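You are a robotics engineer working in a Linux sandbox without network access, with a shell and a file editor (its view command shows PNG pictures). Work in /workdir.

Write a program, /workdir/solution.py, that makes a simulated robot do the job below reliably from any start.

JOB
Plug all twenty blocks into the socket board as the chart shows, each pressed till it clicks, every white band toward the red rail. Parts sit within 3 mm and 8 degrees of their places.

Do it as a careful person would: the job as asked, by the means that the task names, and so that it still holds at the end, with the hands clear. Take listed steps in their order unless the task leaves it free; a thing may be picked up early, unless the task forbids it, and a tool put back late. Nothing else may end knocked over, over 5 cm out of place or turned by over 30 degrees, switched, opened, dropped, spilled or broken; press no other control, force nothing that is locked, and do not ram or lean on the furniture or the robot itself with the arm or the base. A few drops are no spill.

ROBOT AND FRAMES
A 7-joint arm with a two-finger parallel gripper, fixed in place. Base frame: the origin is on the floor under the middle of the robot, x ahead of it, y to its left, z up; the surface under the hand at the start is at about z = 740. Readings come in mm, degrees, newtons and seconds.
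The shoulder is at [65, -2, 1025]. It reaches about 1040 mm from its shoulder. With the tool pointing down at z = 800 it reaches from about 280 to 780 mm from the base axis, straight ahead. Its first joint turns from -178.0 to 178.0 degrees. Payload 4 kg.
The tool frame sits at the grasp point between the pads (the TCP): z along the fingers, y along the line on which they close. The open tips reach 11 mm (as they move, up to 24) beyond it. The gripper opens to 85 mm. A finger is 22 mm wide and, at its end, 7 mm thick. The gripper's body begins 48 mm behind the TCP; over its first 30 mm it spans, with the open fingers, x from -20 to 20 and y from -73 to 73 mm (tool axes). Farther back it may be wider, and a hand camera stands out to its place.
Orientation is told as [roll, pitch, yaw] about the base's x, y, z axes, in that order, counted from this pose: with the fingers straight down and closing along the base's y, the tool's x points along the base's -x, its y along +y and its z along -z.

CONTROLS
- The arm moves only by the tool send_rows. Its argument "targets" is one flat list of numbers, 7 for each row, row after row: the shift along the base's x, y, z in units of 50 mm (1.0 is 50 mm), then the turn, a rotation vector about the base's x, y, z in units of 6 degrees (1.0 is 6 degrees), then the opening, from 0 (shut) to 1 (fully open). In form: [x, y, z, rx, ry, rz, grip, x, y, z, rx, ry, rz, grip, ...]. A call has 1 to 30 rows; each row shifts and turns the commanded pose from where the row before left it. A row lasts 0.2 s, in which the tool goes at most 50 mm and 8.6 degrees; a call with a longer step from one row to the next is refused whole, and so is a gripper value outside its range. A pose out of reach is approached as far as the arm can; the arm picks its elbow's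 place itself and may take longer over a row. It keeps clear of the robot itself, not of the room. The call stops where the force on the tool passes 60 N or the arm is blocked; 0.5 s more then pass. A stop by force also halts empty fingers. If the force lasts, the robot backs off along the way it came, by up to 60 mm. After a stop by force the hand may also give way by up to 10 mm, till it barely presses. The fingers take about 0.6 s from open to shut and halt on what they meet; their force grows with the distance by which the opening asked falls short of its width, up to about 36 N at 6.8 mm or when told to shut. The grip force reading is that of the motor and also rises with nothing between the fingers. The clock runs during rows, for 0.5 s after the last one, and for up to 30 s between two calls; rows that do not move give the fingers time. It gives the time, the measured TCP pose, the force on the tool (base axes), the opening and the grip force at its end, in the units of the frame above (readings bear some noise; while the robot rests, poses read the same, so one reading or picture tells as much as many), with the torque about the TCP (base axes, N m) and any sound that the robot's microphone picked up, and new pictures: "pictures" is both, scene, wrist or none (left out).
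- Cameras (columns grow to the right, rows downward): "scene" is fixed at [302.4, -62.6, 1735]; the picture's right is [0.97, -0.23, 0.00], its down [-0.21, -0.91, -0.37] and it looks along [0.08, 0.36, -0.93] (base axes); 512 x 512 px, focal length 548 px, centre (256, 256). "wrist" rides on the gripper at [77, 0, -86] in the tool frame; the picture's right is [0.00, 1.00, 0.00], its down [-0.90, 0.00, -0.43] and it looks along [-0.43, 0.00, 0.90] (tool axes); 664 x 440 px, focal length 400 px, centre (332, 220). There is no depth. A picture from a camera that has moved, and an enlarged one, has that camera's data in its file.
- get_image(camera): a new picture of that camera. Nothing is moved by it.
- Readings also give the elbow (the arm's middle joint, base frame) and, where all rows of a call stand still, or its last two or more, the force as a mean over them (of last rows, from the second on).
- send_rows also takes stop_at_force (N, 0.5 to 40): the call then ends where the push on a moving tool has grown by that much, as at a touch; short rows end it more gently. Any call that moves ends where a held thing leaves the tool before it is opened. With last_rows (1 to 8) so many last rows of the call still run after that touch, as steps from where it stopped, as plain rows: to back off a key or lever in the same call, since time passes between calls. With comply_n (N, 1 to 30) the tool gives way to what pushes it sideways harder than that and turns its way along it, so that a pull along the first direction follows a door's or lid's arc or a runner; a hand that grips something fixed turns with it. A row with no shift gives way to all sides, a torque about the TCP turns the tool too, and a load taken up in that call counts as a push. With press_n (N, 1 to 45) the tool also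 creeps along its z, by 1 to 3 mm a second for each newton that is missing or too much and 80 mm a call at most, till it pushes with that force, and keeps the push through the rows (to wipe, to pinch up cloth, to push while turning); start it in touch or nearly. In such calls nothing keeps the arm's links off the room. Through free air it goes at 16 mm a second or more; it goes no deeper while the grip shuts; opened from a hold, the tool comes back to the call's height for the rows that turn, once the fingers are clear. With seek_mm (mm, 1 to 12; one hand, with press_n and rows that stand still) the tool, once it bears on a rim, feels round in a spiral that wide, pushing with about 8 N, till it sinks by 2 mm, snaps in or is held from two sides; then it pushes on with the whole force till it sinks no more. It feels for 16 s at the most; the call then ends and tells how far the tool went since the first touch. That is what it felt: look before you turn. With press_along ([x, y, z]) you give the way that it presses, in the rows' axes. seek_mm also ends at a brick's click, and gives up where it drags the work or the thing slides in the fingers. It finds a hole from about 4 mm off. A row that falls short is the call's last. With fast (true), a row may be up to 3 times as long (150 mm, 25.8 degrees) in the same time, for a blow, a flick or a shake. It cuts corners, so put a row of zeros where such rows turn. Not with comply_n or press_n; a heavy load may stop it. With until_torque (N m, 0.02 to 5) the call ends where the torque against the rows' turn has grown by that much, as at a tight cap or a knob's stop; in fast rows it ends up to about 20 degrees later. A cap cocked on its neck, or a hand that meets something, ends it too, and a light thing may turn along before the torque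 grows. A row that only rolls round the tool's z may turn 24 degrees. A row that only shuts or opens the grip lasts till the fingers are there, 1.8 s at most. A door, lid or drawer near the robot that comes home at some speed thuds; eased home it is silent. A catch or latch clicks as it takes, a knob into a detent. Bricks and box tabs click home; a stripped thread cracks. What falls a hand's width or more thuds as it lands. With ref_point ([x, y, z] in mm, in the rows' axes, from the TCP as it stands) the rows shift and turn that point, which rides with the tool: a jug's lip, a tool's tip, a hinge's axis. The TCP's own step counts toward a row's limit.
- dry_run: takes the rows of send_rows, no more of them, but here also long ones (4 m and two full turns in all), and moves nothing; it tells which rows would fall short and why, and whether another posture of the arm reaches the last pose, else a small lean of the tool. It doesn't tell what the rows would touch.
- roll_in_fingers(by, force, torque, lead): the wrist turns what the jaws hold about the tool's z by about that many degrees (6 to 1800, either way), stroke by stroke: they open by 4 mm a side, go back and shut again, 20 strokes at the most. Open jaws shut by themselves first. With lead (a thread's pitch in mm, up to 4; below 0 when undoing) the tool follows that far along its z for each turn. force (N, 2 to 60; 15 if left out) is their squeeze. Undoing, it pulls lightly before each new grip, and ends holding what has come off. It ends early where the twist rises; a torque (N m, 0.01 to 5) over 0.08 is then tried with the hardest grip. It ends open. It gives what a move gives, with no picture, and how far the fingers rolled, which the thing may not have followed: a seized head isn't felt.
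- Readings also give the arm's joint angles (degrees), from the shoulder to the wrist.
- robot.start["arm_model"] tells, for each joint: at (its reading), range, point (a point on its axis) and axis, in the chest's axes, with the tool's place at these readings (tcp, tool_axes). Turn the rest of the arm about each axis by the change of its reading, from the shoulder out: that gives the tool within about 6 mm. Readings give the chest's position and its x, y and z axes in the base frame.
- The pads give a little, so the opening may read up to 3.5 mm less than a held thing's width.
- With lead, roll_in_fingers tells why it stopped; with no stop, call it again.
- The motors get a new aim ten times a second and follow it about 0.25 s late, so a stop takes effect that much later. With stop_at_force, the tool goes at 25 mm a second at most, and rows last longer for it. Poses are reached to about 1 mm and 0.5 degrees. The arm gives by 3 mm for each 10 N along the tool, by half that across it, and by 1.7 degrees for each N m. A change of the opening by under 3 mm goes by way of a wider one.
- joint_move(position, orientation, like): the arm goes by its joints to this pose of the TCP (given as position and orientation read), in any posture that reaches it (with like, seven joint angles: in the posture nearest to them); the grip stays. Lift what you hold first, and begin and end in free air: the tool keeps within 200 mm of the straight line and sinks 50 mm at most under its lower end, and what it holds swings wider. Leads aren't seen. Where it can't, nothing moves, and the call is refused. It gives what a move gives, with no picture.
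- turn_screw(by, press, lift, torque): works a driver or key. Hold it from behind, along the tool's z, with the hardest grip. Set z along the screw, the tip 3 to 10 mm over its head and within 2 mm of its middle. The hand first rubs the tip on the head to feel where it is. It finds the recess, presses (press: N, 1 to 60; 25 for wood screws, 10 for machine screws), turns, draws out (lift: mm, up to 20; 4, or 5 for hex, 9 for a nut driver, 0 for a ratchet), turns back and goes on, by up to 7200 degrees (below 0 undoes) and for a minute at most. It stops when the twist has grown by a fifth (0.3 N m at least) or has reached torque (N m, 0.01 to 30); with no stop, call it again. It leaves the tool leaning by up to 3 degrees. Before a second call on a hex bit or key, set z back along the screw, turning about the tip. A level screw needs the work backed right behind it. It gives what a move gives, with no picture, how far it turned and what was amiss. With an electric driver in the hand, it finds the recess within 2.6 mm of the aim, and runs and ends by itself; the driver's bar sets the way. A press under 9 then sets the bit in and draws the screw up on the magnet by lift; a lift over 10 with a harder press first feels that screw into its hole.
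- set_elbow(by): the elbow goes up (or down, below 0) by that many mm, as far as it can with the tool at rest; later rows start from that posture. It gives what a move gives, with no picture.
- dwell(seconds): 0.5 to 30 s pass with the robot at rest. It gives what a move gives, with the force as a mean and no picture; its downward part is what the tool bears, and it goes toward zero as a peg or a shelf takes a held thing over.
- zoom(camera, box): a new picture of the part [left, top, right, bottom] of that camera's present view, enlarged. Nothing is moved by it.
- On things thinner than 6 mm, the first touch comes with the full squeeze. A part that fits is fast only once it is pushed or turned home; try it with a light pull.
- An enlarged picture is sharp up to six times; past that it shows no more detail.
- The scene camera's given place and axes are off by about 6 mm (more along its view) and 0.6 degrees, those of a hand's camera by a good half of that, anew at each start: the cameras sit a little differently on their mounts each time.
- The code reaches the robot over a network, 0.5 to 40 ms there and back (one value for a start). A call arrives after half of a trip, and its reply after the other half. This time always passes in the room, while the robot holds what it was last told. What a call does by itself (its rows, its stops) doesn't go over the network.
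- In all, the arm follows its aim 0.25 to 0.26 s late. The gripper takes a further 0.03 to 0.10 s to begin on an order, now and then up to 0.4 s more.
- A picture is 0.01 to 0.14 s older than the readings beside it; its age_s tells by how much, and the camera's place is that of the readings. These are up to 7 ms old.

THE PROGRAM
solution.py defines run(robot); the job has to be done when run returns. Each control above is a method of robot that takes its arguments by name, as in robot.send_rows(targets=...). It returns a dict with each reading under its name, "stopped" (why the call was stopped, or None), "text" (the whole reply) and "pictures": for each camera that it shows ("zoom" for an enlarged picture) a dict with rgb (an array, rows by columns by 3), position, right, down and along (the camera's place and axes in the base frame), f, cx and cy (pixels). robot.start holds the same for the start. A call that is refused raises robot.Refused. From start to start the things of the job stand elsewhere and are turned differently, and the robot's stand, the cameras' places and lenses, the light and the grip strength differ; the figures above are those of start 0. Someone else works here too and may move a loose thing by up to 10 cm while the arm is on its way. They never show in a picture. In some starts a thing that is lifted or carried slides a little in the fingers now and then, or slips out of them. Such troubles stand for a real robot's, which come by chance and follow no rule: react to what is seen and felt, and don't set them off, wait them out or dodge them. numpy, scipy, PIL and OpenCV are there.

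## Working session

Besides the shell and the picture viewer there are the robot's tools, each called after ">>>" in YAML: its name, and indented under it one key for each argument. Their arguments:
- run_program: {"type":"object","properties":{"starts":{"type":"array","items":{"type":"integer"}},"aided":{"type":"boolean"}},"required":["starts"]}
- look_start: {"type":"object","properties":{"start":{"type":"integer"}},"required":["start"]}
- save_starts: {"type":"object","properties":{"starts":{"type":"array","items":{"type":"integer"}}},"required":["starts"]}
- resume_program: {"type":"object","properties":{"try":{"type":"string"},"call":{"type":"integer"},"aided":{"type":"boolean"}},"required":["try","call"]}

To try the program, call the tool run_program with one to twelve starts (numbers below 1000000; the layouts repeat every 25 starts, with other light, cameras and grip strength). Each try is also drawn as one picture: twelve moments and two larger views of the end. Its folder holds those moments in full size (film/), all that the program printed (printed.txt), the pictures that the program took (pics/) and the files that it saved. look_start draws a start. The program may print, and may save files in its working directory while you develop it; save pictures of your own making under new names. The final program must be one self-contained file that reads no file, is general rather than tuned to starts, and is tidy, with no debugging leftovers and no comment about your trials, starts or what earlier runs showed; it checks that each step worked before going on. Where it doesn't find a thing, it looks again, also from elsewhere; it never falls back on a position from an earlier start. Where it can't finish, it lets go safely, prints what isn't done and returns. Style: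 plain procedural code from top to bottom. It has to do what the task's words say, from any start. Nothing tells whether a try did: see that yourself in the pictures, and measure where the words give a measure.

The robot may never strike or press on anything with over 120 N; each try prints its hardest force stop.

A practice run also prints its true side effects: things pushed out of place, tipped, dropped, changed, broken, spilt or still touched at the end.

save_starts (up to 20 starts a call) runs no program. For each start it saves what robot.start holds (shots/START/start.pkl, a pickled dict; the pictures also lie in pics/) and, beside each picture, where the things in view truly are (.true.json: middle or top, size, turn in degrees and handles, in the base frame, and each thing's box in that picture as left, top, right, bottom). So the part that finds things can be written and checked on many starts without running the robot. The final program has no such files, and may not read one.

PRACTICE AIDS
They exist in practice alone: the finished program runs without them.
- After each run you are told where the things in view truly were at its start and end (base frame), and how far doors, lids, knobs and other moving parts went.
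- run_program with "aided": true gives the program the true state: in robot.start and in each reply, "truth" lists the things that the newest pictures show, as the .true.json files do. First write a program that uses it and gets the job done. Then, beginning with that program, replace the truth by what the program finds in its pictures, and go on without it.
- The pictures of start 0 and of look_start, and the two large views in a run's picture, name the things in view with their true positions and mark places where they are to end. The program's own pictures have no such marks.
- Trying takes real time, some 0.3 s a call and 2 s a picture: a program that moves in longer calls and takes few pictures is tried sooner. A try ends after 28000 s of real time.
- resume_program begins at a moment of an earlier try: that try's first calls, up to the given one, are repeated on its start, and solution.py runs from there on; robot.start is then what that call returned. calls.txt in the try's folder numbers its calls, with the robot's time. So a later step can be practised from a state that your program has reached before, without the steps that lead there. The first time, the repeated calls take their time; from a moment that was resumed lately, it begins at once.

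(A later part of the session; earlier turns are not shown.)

>>> run_program:
  starts: [112,113,114,115,116,117,118,119,120,121,122,123]

```text
start 112: the program ran to its end; ended at 303 s after 138 calls; force stops 0; side effects: none; picture: runs/014_start112/film.png
truly, at the start (base frame, mm): toggle block middle [842.0, 244.0, 763.0], turned 46.0 degrees; resistor block middle [661.0, 404.0, 754.0], turned -147.0 degrees; diode block middle [404.0, 208.0, 758.0], turned -78.0 degrees; red lamp block middle [561.0, 10.0, 749.0], turned -119.0 degrees; push button block middle [256.0, 257.0, 759.0], turned -119.0 degrees; link block middle [645.0, 2.0, 756.0], turned 55.0 degrees; power resistor block middle [328.0, 267.0, 760.0], turned -29.0 degrees; green lamp block middle [680.0, 320.0, 761.0], turned -71.0 degrees; toggle block middle [333.0, 201.0, 763.0], turned 79.0 degrees; dimmer block middle [411.0, 421.0, 764.0], turned 133.0 degrees; resistor block middle [619.0, 244.0, 749.0], turned 135.0 degrees; yellow lamp block middle [374.0, 160.0, 761.0], turned 46.0 degrees; push button block middle [703.0, 100.0, 759.0], turned 137.0 degrees; diode block middle [443.0, 114.0, 758.0], turned 44.0 degrees; link block middle [622.0, 87.0, 754.0], turned -62.0 degrees; buzzer block middle [242.0, 375.0, 760.0], turned 76.0 degrees
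truly, at the end (base frame, mm): toggle block middle [842.0, 244.0, 763.0], turned 46.0 degrees; resistor block middle [661.0, 404.0, 754.0], turned -147.0 degrees; diode block middle [404.0, 208.0, 758.0], turned -78.0 degrees; push button block middle [256.0, 257.0, 759.0], turned -119.0 degrees; power resistor block middle [328.0, 267.0, 760.0], turned -29.0 degrees; green lamp block middle [680.0, 320.0, 761.0], turned -71.0 degrees; toggle block middle [333.0, 201.0, 763.0], turned 79.0 degrees; dimmer block middle [411.0, 421.0, 764.0], turned 133.0 degrees; resistor block middle [619.0, 244.0, 749.0], turned 135.0 degrees; yellow lamp block middle [374.0, 160.0, 761.0], turned 46.0 degrees; push button block middle [703.0, 100.0, 759.0], turned 137.0 degrees; diode block middle [443.0, 114.0, 758.0], turned 44.0 degrees; link block middle [622.0, 87.0, 754.0], turned -62.0 degrees; buzzer block middle [242.0, 375.0, 760.0], turned 76.0 degrees; light sensor block middle [751.0, 194.0, 757.0], turned -171.0 degrees; power resistor block middle [518.0, 470.0, 760.0], turned -76.0 degrees
Not done: these blocks are not plugged in: toggle, resistor, diode, red lamp, push button, link, power resistor, green lamp, toggle, dimmer, resistor, yellow lamp, push button, diode, link, buzzer, light sensor, power resistor, capacitor, bulb

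start 113: the program ran to its end; ended at 1017 s after 522 calls; force stops 0; side effects: none; picture: runs/014_start113/film.png
truly, at the start (base frame, mm): toggle block middle [426.0, 139.0, 763.0], turned -164.0 degrees; resistor block middle [707.0, 90.0, 758.0], turned 53.0 degrees; diode block middle [363.0, 511.0, 749.0], turned -30.0 degrees; red lamp block middle [482.0, 180.0, 761.0], turned -36.0 degrees; push button block middle [792.0, 203.0, 759.0], turned -84.0 degrees; link block middle [876.0, 384.0, 757.0], turned 125.0 degrees; power resistor block middle [221.0, 392.0, 749.0], turned -37.0 degrees; green lamp block middle [658.0, 47.0, 761.0], turned 76.0 degrees; toggle block middle [377.0, 240.0, 763.0], turned -68.0 degrees; dimmer block middle [644.0, 433.0, 762.0], turned 70.0 degrees; resistor block middle [502.0, 71.0, 758.0], turned -27.0 degrees; yellow lamp block middle [516.0, 486.0, 762.0], turned 20.0 degrees; push button block middle [416.0, 381.0, 758.0], turned -70.0 degrees; diode block middle [363.0, 602.0, 749.0], turned -60.0 degrees; link block middle [433.0, 214.0, 757.0], turned -149.0 degrees; buzzer block middle [730.0, 363.0, 760.0], turned 66.0 degrees
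truly, at the end (base frame, mm): toggle block middle [531.0, 445.0, 768.0], turned 135.0 degrees; resistor block middle [520.0, 315.0, 763.0], turned 135.0 degrees; diode block middle [585.0, 320.0, 763.0], turned -45.0 degrees; red lamp block middle [425.0, 339.0, 766.0], turned -45.0 degrees; push button block middle [620.0, 356.0, 764.0], turned -45.0 degrees; link block middle [459.0, 469.0, 759.0], turned 137.0 degrees; power resistor block middle [490.0, 344.0, 765.0], turned 135.0 degrees; green lamp block middle [455.0, 309.0, 766.0], turned -45.0 degrees; toggle block middle [590.0, 385.0, 768.0], turned -45.0 degrees; dimmer block middle [555.0, 350.0, 767.0], turned 135.0 degrees; resistor block middle [496.0, 409.0, 763.0], turned 135.0 degrees; yellow lamp block middle [484.0, 279.0, 766.0], turned -45.0 degrees; push button block middle [561.0, 415.0, 764.0], turned -46.0 degrees; diode block middle [460.0, 374.0, 763.0], turned -45.0 degrees; link block middle [525.0, 380.0, 763.0], turned 135.0 degrees; buzzer block middle [514.0, 250.0, 765.0], turned -45.0 degrees
Not done: these blocks are not plugged in: link

start 114: the program ran to its end; ended at 993 s after 532 calls; force stops 0; side effects: none; picture: runs/014_start114/film.png
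truly, at the start (base frame, mm): toggle block middle [675.0, 149.0, 763.0], turned 81.0 degrees; resistor block middle [425.0, 132.0, 758.0], turned 132.0 degrees; diode block middle [365.0, 532.0, 760.0], turned 49.0 degrees; red lamp block middle [363.0, 242.0, 761.0], turned -9.0 degrees; push button block middle [349.0, 155.0, 759.0], turned -41.0 degrees; link block middle [504.0, -13.0, 756.0], turned -93.0 degrees; power resistor block middle [286.0, 526.0, 760.0], turned -114.0 degrees; green lamp block middle [775.0, 280.0, 761.0], turned 107.0 degrees; toggle block middle [277.0, 259.0, 763.0], turned -132.0 degrees; dimmer block middle [557.0, 449.0, 762.0], turned 99.0 degrees; resistor block middle [402.0, 176.0, 758.0], turned -110.0 degrees; yellow lamp block middle [183.0, 379.0, 761.0], turned 128.0 degrees; push button block middle [722.0, 206.0, 759.0], turned 175.0 degrees; diode block middle [224.0, 268.0, 758.0], turned -38.0 degrees; link block middle [625.0, 91.0, 757.0], turned 118.0 degrees; buzzer block middle [379.0, 415.0, 756.0], turned -55.0 degrees
truly, at the end (base frame, mm): toggle block middle [460.0, 445.0, 768.0], turned -46.0 degrees; resistor block middle [449.0, 315.0, 763.0], turned 134.0 degrees; diode block middle [390.0, 374.0, 763.0], turned -45.0 degrees; red lamp block middle [354.0, 339.0, 766.0], turned -45.0 degrees; push button block middle [490.0, 415.0, 764.0], turned -45.0 degrees; link block middle [455.0, 380.0, 763.0], turned 135.0 degrees; power resistor block middle [419.0, 344.0, 765.0], turned -45.0 degrees; green lamp block middle [384.0, 309.0, 766.0], turned -45.0 degrees; toggle block middle [520.0, 385.0, 768.0], turned 135.0 degrees; dimmer block middle [484.0, 350.0, 767.0], turned 135.0 degrees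; resistor block middle [425.0, 409.0, 763.0], turned 135.0 degrees; yellow lamp block middle [414.0, 279.0, 766.0], turned -45.0 degrees; push button block middle [549.0, 356.0, 764.0], turned -46.0 degrees; diode block middle [514.0, 320.0, 763.0], turned -45.0 degrees; link block middle [479.0, 285.0, 763.0], turned 135.0 degrees; buzzer block middle [443.0, 250.0, 765.0], turned -47.0 degrees

start 115: the program ran to its end; ended at 1056 s after 625 calls; force stops 0; side effects: none; picture: runs/014_start115/film.png
truly, at the start (base frame, mm): toggle block middle [798.0, 204.0, 763.0], turned -71.0 degrees; resistor block middle [570.0, 373.0, 758.0], turned -64.0 degrees; diode block middle [283.0, 176.0, 749.0], turned -85.0 degrees; red lamp block middle [680.0, 81.0, 761.0], turned 169.0 degrees; push button block middle [602.0, 41.0, 759.0], turned 114.0 degrees; link block middle [498.0, -69.0, 757.0], turned -9.0 degrees; power resistor block middle [188.0, 325.0, 760.0], turned 0.0 degrees; green lamp block middle [737.0, 152.0, 761.0], turned -69.0 degrees; toggle block middle [230.0, 362.0, 763.0], turned 148.0 degrees; dimmer block middle [373.0, 520.0, 762.0], turned 142.0 degrees; resistor block middle [548.0, 168.0, 758.0], turned -103.0 degrees; yellow lamp block middle [354.0, 438.0, 763.0], turned -45.0 degrees; push button block middle [321.0, 189.0, 759.0], turned -124.0 degrees; diode block middle [498.0, 496.0, 756.0], turned -135.0 degrees; link block middle [642.0, 309.0, 757.0], turned -46.0 degrees; buzzer block middle [453.0, 423.0, 761.0], turned 21.0 degrees
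truly, at the end (base frame, mm): toggle block middle [520.0, 315.0, 768.0], turned -45.0 degrees; resistor block middle [425.0, 339.0, 763.0], turned -45.0 degrees; diode block middle [514.0, 250.0, 763.0], turned -45.0 degrees; red lamp block middle [354.0, 268.0, 766.0], turned -45.0 degrees; push button block middle [549.0, 285.0, 764.0], turned 136.0 degrees; link block middle [479.0, 214.0, 763.0], turned 135.0 degrees; power resistor block middle [419.0, 274.0, 765.0], turned 135.0 degrees; green lamp block middle [384.0, 238.0, 766.0], turned -46.0 degrees; toggle block middle [460.0, 374.0, 768.0], turned 135.0 degrees; dimmer block middle [484.0, 279.0, 767.0], turned 135.0 degrees; resistor block middle [449.0, 244.0, 763.0], turned -45.0 degrees; yellow lamp block middle [414.0, 209.0, 766.0], turned -45.0 degrees; push button block middle [490.0, 344.0, 764.0], turned -46.0 degrees; diode block middle [390.0, 303.0, 763.0], turned -45.0 degrees; link block middle [455.0, 309.0, 763.0], turned -45.0 degrees; buzzer block middle [443.0, 179.0, 765.0], turned -45.0 degrees

start 116: the program ran to its end; ended at 1088 s after 629 calls; force stops 0; side effects: none; picture: runs/014_start116/film.png
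truly, at the start (base frame, mm): toggle block middle [254.0, 349.0, 749.0], turned -176.0 degrees; resistor block middle [733.0, 301.0, 758.0], turned 82.0 degrees; diode block middle [187.0, 416.0, 759.0], turned 120.0 degrees; red lamp block middle [375.0, 209.0, 761.0], turned -144.0 degrees; push button block middle [544.0, 125.0, 749.0], turned 110.0 degrees; link block middle [605.0, 376.0, 757.0], turned -58.0 degrees; power resistor block middle [429.0, 670.0, 760.0], turned 48.0 degrees; green lamp block middle [663.0, 255.0, 761.0], turned -97.0 degrees; toggle block middle [435.0, 194.0, 763.0], turned 155.0 degrees; dimmer block middle [592.0, 516.0, 762.0], turned 47.0 degrees; resistor block middle [621.0, 142.0, 758.0], turned -6.0 degrees; yellow lamp block middle [453.0, 559.0, 761.0], turned 139.0 degrees; push button block middle [342.0, 249.0, 759.0], turned -34.0 degrees; diode block middle [297.0, 297.0, 758.0], turned -60.0 degrees; link block middle [765.0, 347.0, 757.0], turned 46.0 degrees; buzzer block middle [408.0, 252.0, 760.0], turned -12.0 degrees
truly, at the end (base frame, mm): toggle block middle [460.0, 515.0, 768.0], turned 135.0 degrees; resistor block middle [449.0, 385.0, 763.0], turned -45.0 degrees; diode block middle [514.0, 391.0, 763.0], turned -45.0 degrees; red lamp block middle [354.0, 409.0, 766.0], turned -46.0 degrees; push button block middle [490.0, 486.0, 764.0], turned -45.0 degrees; link block middle [455.0, 450.0, 763.0], turned -45.0 degrees; power resistor block middle [544.0, 361.0, 765.0], turned -45.0 degrees; green lamp block middle [384.0, 380.0, 766.0], turned -44.0 degrees; toggle block middle [520.0, 456.0, 768.0], turned -45.0 degrees; dimmer block middle [484.0, 421.0, 767.0], turned 135.0 degrees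; resistor block middle [425.0, 480.0, 763.0], turned -45.0 degrees; yellow lamp block middle [414.0, 350.0, 766.0], turned -45.0 degrees; push button block middle [549.0, 426.0, 764.0], turned -45.0 degrees; diode block middle [390.0, 445.0, 763.0], turned -44.0 degrees; link block middle [479.0, 356.0, 763.0], turned -46.0 degrees; buzzer block middle [443.0, 320.0, 765.0], turned -45.0 degrees

start 117: the program ran to its end; ended at 862 s after 509 calls; force stops 0; side effects: none; picture: runs/014_start117/film.png
truly, at the start (base frame, mm): toggle block middle [578.0, 256.0, 764.0], turned -110.0 degrees; resistor block middle [614.0, 411.0, 749.0], turned 142.0 degrees; diode block middle [70.0, 426.0, 758.0], turned -81.0 degrees; red lamp block middle [643.0, 264.0, 761.0], turned -52.0 degrees; push button block middle [519.0, 158.0, 759.0], turned -68.0 degrees; link block middle [317.0, 256.0, 757.0], turned 28.0 degrees; power resistor block middle [261.0, 604.0, 760.0], turned -29.0 degrees; green lamp block middle [529.0, 108.0, 761.0], turned -40.0 degrees; toggle block middle [447.0, 578.0, 763.0], turned 58.0 degrees; dimmer block middle [226.0, 302.0, 762.0], turned -47.0 degrees; resistor block middle [577.0, 182.0, 758.0], turned 64.0 degrees; yellow lamp block middle [166.0, 530.0, 761.0], turned 132.0 degrees; push button block middle [693.0, 341.0, 759.0], turned -41.0 degrees; diode block middle [332.0, 176.0, 758.0], turned -166.0 degrees; link block middle [438.0, 86.0, 757.0], turned -75.0 degrees; buzzer block middle [373.0, 583.0, 762.0], turned -110.0 degrees
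truly, at the end (base frame, mm): toggle block middle [449.0, 456.0, 768.0], turned -45.0 degrees; resistor block middle [378.0, 385.0, 763.0], turned -45.0 degrees; diode block middle [319.0, 445.0, 763.0], turned -45.0 degrees; red lamp block middle [284.0, 409.0, 766.0], turned -45.0 degrees; push button block middle [479.0, 426.0, 764.0], turned -46.0 degrees; link block middle [384.0, 450.0, 763.0], turned 135.0 degrees; power resistor block middle [349.0, 415.0, 765.0], turned -44.0 degrees; green lamp block middle [313.0, 380.0, 766.0], turned -45.0 degrees; toggle block middle [390.0, 515.0, 768.0], turned -45.0 degrees; dimmer block middle [414.0, 421.0, 767.0], turned -45.0 degrees; resistor block middle [354.0, 480.0, 763.0], turned 135.0 degrees; yellow lamp block middle [343.0, 350.0, 766.0], turned -45.0 degrees; push button block middle [419.0, 486.0, 764.0], turned -45.0 degrees; diode block middle [443.0, 391.0, 763.0], turned -46.0 degrees; link block middle [408.0, 356.0, 763.0], turned -45.0 degrees; buzzer block middle [373.0, 320.0, 765.0], turned -45.0 degrees

start 118: the program ran to its end; ended at 1271 s after 788 calls; force stops 0; side effects: none; picture: runs/014_start118/film.png
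truly, at the start (base frame, mm): toggle block middle [476.0, 66.0, 763.0], turned -51.0 degrees; resistor block middle [675.0, 192.0, 758.0], turned 122.0 degrees; diode block middle [273.0, 498.0, 760.0], turned 135.0 degrees; red lamp block middle [358.0, 149.0, 761.0], turned -10.0 degrees; push button block middle [595.0, 187.0, 759.0], turned -97.0 degrees; link block middle [381.0, 207.0, 757.0], turned -91.0 degrees; power resistor block middle [217.0, 530.0, 753.0], turned 143.0 degrees; green lamp block middle [738.0, 283.0, 761.0], turned 85.0 degrees; toggle block middle [235.0, 295.0, 763.0], turned 70.0 degrees; dimmer block middle [136.0, 433.0, 762.0], turned 157.0 degrees; resistor block middle [478.0, 534.0, 758.0], turned -55.0 degrees; yellow lamp block middle [538.0, 517.0, 761.0], turned 79.0 degrees; push button block middle [561.0, 101.0, 759.0], turned 11.0 degrees; diode block middle [291.0, 560.0, 758.0], turned 140.0 degrees; link block middle [575.0, 436.0, 757.0], turned 65.0 degrees; buzzer block middle [355.0, 463.0, 754.0], turned -45.0 degrees
truly, at the end (base frame, mm): toggle block middle [484.0, 421.0, 768.0], turned 135.0 degrees; resistor block middle [414.0, 350.0, 763.0], turned 135.0 degrees; diode block middle [354.0, 409.0, 763.0], turned -45.0 degrees; red lamp block middle [319.0, 374.0, 766.0], turned -45.0 degrees; push button block middle [514.0, 391.0, 764.0], turned 135.0 degrees; link block middle [419.0, 415.0, 763.0], turned -45.0 degrees; power resistor block middle [384.0, 380.0, 765.0], turned 135.0 degrees; green lamp block middle [349.0, 344.0, 766.0], turned -45.0 degrees; toggle block middle [425.0, 480.0, 768.0], turned -45.0 degrees; dimmer block middle [449.0, 385.0, 767.0], turned 135.0 degrees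; resistor block middle [390.0, 445.0, 763.0], turned -45.0 degrees; yellow lamp block middle [378.0, 315.0, 766.0], turned -45.0 degrees; push button block middle [455.0, 450.0, 764.0], turned 135.0 degrees; diode block middle [479.0, 356.0, 763.0], turned -45.0 degrees; link block middle [443.0, 320.0, 763.0], turned -45.0 degrees; buzzer block middle [408.0, 285.0, 765.0], turned -45.0 degrees

start 119: the program ran to its end; ended at 1154 s after 673 calls; force stops 0; side effects: none; picture: runs/014_start119/film.png
truly, at the start (base frame, mm): toggle block middle [404.0, 193.0, 763.0], turned 2.0 degrees; resistor block middle [674.0, 299.0, 749.0], turned -45.0 degrees; diode block middle [470.0, 638.0, 758.0], turned -176.0 degrees; red lamp block middle [389.0, 274.0, 761.0], turned 38.0 degrees; push button block middle [316.0, 271.0, 759.0], turned 112.0 degrees; link block middle [706.0, 116.0, 757.0], turned 18.0 degrees; power resistor block middle [241.0, 337.0, 760.0], turned 55.0 degrees; green lamp block middle [783.0, 170.0, 761.0], turned 179.0 degrees; toggle block middle [398.0, 396.0, 765.0], turned 66.0 degrees; dimmer block middle [633.0, 474.0, 762.0], turned 107.0 degrees; resistor block middle [825.0, 227.0, 758.0], turned -125.0 degrees; yellow lamp block middle [551.0, 510.0, 761.0], turned -13.0 degrees; push button block middle [380.0, 342.0, 759.0], turned -60.0 degrees; diode block middle [290.0, 300.0, 749.0], turned -21.0 degrees; link block middle [506.0, 135.0, 757.0], turned 48.0 degrees; buzzer block middle [669.0, 418.0, 760.0], turned -58.0 degrees
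truly, at the end (base frame, mm): toggle block middle [531.0, 445.0, 768.0], turned 135.0 degrees; resistor block middle [520.0, 315.0, 763.0], turned -45.0 degrees; diode block middle [460.0, 374.0, 763.0], turned -45.0 degrees; red lamp block middle [425.0, 339.0, 766.0], turned -45.0 degrees; push button block middle [561.0, 415.0, 764.0], turned -46.0 degrees; link block middle [525.0, 380.0, 763.0], turned 136.0 degrees; power resistor block middle [490.0, 344.0, 765.0], turned -45.0 degrees; green lamp block middle [455.0, 309.0, 766.0], turned -45.0 degrees; toggle block middle [590.0, 385.0, 768.0], turned -45.0 degrees; dimmer block middle [555.0, 350.0, 767.0], turned 135.0 degrees; resistor block middle [496.0, 409.0, 763.0], turned -45.0 degrees; yellow lamp block middle [484.0, 279.0, 766.0], turned -45.0 degrees; push button block middle [620.0, 356.0, 764.0], turned -45.0 degrees; diode block middle [585.0, 320.0, 763.0], turned -46.0 degrees; link block middle [549.0, 285.0, 763.0], turned -45.0 degrees; buzzer block middle [514.0, 250.0, 765.0], turned -45.0 degrees

start 120: the program ran to its end; ended at 1336 s after 816 calls; force stops 0; side effects: none; picture: runs/014_start120/film.png
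truly, at the start (base frame, mm): toggle block middle [295.0, 264.0, 763.0], turned -52.0 degrees; resistor block middle [641.0, 266.0, 749.0], turned -45.0 degrees; diode block middle [405.0, 542.0, 758.0], turned -176.0 degrees; red lamp block middle [469.0, 117.0, 761.0], turned -115.0 degrees; push button block middle [696.0, 124.0, 759.0], turned -13.0 degrees; link block middle [746.0, 147.0, 757.0], turned 18.0 degrees; power resistor block middle [335.0, 332.0, 762.0], turned -154.0 degrees; green lamp block middle [604.0, -39.0, 761.0], turned 78.0 degrees; toggle block middle [287.0, 446.0, 763.0], turned -81.0 degrees; dimmer block middle [383.0, 183.0, 762.0], turned 33.0 degrees; resistor block middle [618.0, 79.0, 758.0], turned -51.0 degrees; yellow lamp block middle [234.0, 394.0, 761.0], turned 95.0 degrees; push button block middle [812.0, 217.0, 759.0], turned 42.0 degrees; diode block middle [322.0, 201.0, 758.0], turned -123.0 degrees; link block middle [670.0, 308.0, 757.0], turned 21.0 degrees; buzzer block middle [580.0, 205.0, 756.0], turned 146.0 degrees
truly, at the end (base frame, mm): toggle block middle [496.0, 409.0, 768.0], turned -45.0 degrees; resistor block middle [360.0, 413.0, 766.0], turned 134.0 degrees; diode block middle [425.0, 339.0, 763.0], turned -45.0 degrees; red lamp block middle [390.0, 303.0, 766.0], turned -45.0 degrees; push button block middle [525.0, 380.0, 764.0], turned 135.0 degrees; link block middle [514.0, 250.0, 763.0], turned -45.0 degrees; power resistor block middle [579.0, 255.0, 765.0], turned -45.0 degrees; green lamp block middle [419.0, 274.0, 766.0], turned -45.0 degrees; toggle block middle [555.0, 350.0, 768.0], turned 135.0 degrees; dimmer block middle [520.0, 315.0, 767.0], turned 135.0 degrees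; resistor block middle [460.0, 374.0, 763.0], turned 135.0 degrees; yellow lamp block middle [449.0, 244.0, 766.0], turned -45.0 degrees; push button block middle [585.0, 320.0, 764.0], turned 135.0 degrees; diode block middle [549.0, 285.0, 763.0], turned -45.0 degrees; link block middle [490.0, 344.0, 763.0], turned -45.0 degrees; buzzer block middle [479.0, 214.0, 765.0], turned -45.0 degrees
Not done: these blocks are not plugged in: resistor

start 121: the program ran to its end; ended at 349 s after 170 calls; force stops 0; side effects: none; picture: runs/014_start121/film.png
truly, at the start (base frame, mm): toggle block middle [392.0, 227.0, 761.0], turned 102.0 degrees; resistor block middle [365.0, 553.0, 754.0], turned 169.0 degrees; diode block middle [128.0, 545.0, 749.0], turned 121.0 degrees; red lamp block middle [604.0, 233.0, 761.0], turned 139.0 degrees; push button block middle [437.0, 22.0, 759.0], turned -56.0 degrees; link block middle [229.0, 278.0, 757.0], turned -167.0 degrees; power resistor block middle [10.0, 425.0, 749.0], turned -27.0 degrees; green lamp block middle [438.0, 271.0, 762.0], turned -109.0 degrees; toggle block middle [368.0, 602.0, 749.0], turned 102.0 degrees; dimmer block middle [273.0, 216.0, 762.0], turned 74.0 degrees; resistor block middle [509.0, 150.0, 756.0], turned -154.0 degrees; yellow lamp block middle [126.0, 473.0, 761.0], turned 150.0 degrees; push button block middle [471.0, 137.0, 749.0], turned -93.0 degrees; diode block middle [186.0, 246.0, 758.0], turned -43.0 degrees; link block middle [472.0, 65.0, 757.0], turned 25.0 degrees; buzzer block middle [405.0, 651.0, 760.0], turned 142.0 degrees
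truly, at the end (base frame, mm): resistor block middle [365.0, 553.0, 754.0], turned 169.0 degrees; diode block middle [128.0, 545.0, 749.0], turned 121.0 degrees; push button block middle [437.0, 22.0, 759.0], turned -56.0 degrees; power resistor block middle [10.0, 425.0, 749.0], turned -27.0 degrees; green lamp block middle [438.0, 271.0, 762.0], turned -109.0 degrees; toggle block middle [368.0, 602.0, 749.0], turned 102.0 degrees; yellow lamp block middle [126.0, 473.0, 761.0], turned 150.0 degrees; link block middle [472.0, 65.0, 757.0], turned 25.0 degrees; buzzer block middle [405.0, 651.0, 760.0], turned 142.0 degrees; light sensor block middle [441.0, 475.0, 757.0], turned 80.0 degrees; power resistor block middle [356.0, 660.0, 760.0], turned 127.0 degrees; capacitor block middle [179.0, 347.0, 764.0], turned -97.0 degrees; bulb block middle [217.0, 585.0, 764.0], turned 6.0 degrees; folded teal t-shirt middle [1.0, 596.0, 771.0], turned -44.0 degrees; folded teal t-shirt middle [0.0, 601.0, 750.0], turned -46.0 degrees
Not done: these blocks are not plugged in: toggle, resistor, diode, red lamp, push button, link, power resistor, green lamp, toggle, dimmer, resistor, yellow lamp, push button, diode, link, buzzer, light sensor, power resistor, capacitor, bulb

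start 122: the program ran to its end; ended at 1926 s after 1084 calls; force stops 0; side effects: none; picture: runs/014_start122/film.png
truly, at the start (base frame, mm): toggle block middle [688.0, 101.0, 763.0], turned 163.0 degrees; resistor block middle [286.0, 408.0, 756.0], turned 63.0 degrees; diode block middle [621.0, 599.0, 758.0], turned 53.0 degrees; red lamp block middle [237.0, 206.0, 749.0], turned -14.0 degrees; push button block middle [622.0, 98.0, 759.0], turned -83.0 degrees; link block middle [304.0, 271.0, 757.0], turned 37.0 degrees; power resistor block middle [249.0, 579.0, 760.0], turned 48.0 degrees; green lamp block middle [499.0, 231.0, 762.0], turned 15.0 degrees; toggle block middle [277.0, 459.0, 763.0], turned -125.0 degrees; dimmer block middle [311.0, 328.0, 762.0], turned 165.0 degrees; resistor block middle [415.0, 2.0, 758.0], turned 7.0 degrees; yellow lamp block middle [506.0, 619.0, 761.0], turned -40.0 degrees; push button block middle [257.0, 282.0, 759.0], turned -17.0 degrees; diode block middle [414.0, 619.0, 758.0], turned 39.0 degrees; link block middle [407.0, 66.0, 757.0], turned -160.0 degrees; buzzer block middle [614.0, 288.0, 760.0], turned -15.0 degrees
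truly, at the end (base frame, mm): toggle block middle [540.0, 355.0, 768.0], turned 90.0 degrees; resistor block middle [388.0, 538.0, 766.0], turned 90.0 degrees; diode block middle [440.0, 439.0, 763.0], turned -90.0 degrees; red lamp block middle [390.0, 439.0, 766.0], turned -90.0 degrees; push button block middle [540.0, 313.0, 764.0], turned -90.0 degrees; link block middle [490.0, 397.0, 763.0], turned 90.0 degrees; power resistor block middle [440.0, 397.0, 765.0], turned -90.0 degrees; green lamp block middle [390.0, 397.0, 766.0], turned -90.0 degrees; toggle block middle [540.0, 439.0, 768.0], turned -90.0 degrees; dimmer block middle [490.0, 355.0, 767.0], turned 90.0 degrees; resistor block middle [490.0, 439.0, 763.0], turned 90.0 degrees; yellow lamp block middle [390.0, 355.0, 766.0], turned -90.0 degrees; push button block middle [540.0, 397.0, 764.0], turned -90.0 degrees; diode block middle [490.0, 313.0, 763.0], turned -90.0 degrees; link block middle [440.0, 313.0, 763.0], turned 90.0 degrees; buzzer block middle [390.0, 313.0, 765.0], turned -90.0 degrees
Not done: these blocks are not plugged in: resistor

start 123: the program ran to its end; ended at 889 s after 487 calls; force stops 0; side effects: none; picture: runs/014_start123/film.png
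truly, at the start (base frame, mm): toggle block middle [571.0, 134.0, 763.0], turned -94.0 degrees; resistor block middle [718.0, 353.0, 760.0], turned -163.0 degrees; diode block middle [284.0, 370.0, 758.0], turned 42.0 degrees; red lamp block middle [642.0, 290.0, 763.0], turned 135.0 degrees; push button block middle [694.0, 228.0, 759.0], turned 48.0 degrees; link block middle [736.0, 281.0, 757.0], turned -165.0 degrees; power resistor block middle [300.0, 572.0, 760.0], turned 170.0 degrees; green lamp block middle [760.0, 341.0, 749.0], turned -179.0 degrees; toggle block middle [432.0, 269.0, 763.0], turned 100.0 degrees; dimmer block middle [421.0, 530.0, 763.0], turned -135.0 degrees; resistor block middle [606.0, 340.0, 760.0], turned -120.0 degrees; yellow lamp block middle [234.0, 535.0, 761.0], turned 106.0 degrees; push button block middle [656.0, 167.0, 759.0], turned 29.0 degrees; diode block middle [371.0, 474.0, 758.0], turned 121.0 degrees; link block middle [474.0, 170.0, 757.0], turned -78.0 degrees; buzzer block middle [628.0, 552.0, 760.0], turned 125.0 degrees
truly, at the end (base frame, mm): toggle block middle [496.0, 551.0, 768.0], turned -45.0 degrees; resistor block middle [484.0, 421.0, 763.0], turned 136.0 degrees; diode block middle [549.0, 426.0, 763.0], turned -45.0 degrees; red lamp block middle [390.0, 445.0, 766.0], turned -46.0 degrees; push button block middle [525.0, 521.0, 764.0], turned 135.0 degrees; link block middle [514.0, 391.0, 763.0], turned 135.0 degrees; power resistor block middle [455.0, 450.0, 765.0], turned 135.0 degrees; green lamp block middle [419.0, 415.0, 766.0], turned -45.0 degrees; toggle block middle [555.0, 491.0, 768.0], turned 135.0 degrees; dimmer block middle [520.0, 456.0, 767.0], turned 135.0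 degrees; resistor block middle [460.0, 515.0, 763.0], turned -46.0 degrees; yellow lamp block middle [449.0, 385.0, 766.0], turned -46.0 degrees; push button block middle [585.0, 462.0, 764.0], turned 135.0 degrees; diode block middle [425.0, 480.0, 763.0], turned -45.0 degrees; link block middle [490.0, 486.0, 763.0], turned -45.0 degrees; buzzer block middle [479.0, 356.0, 765.0], turned -45.0 degrees
```

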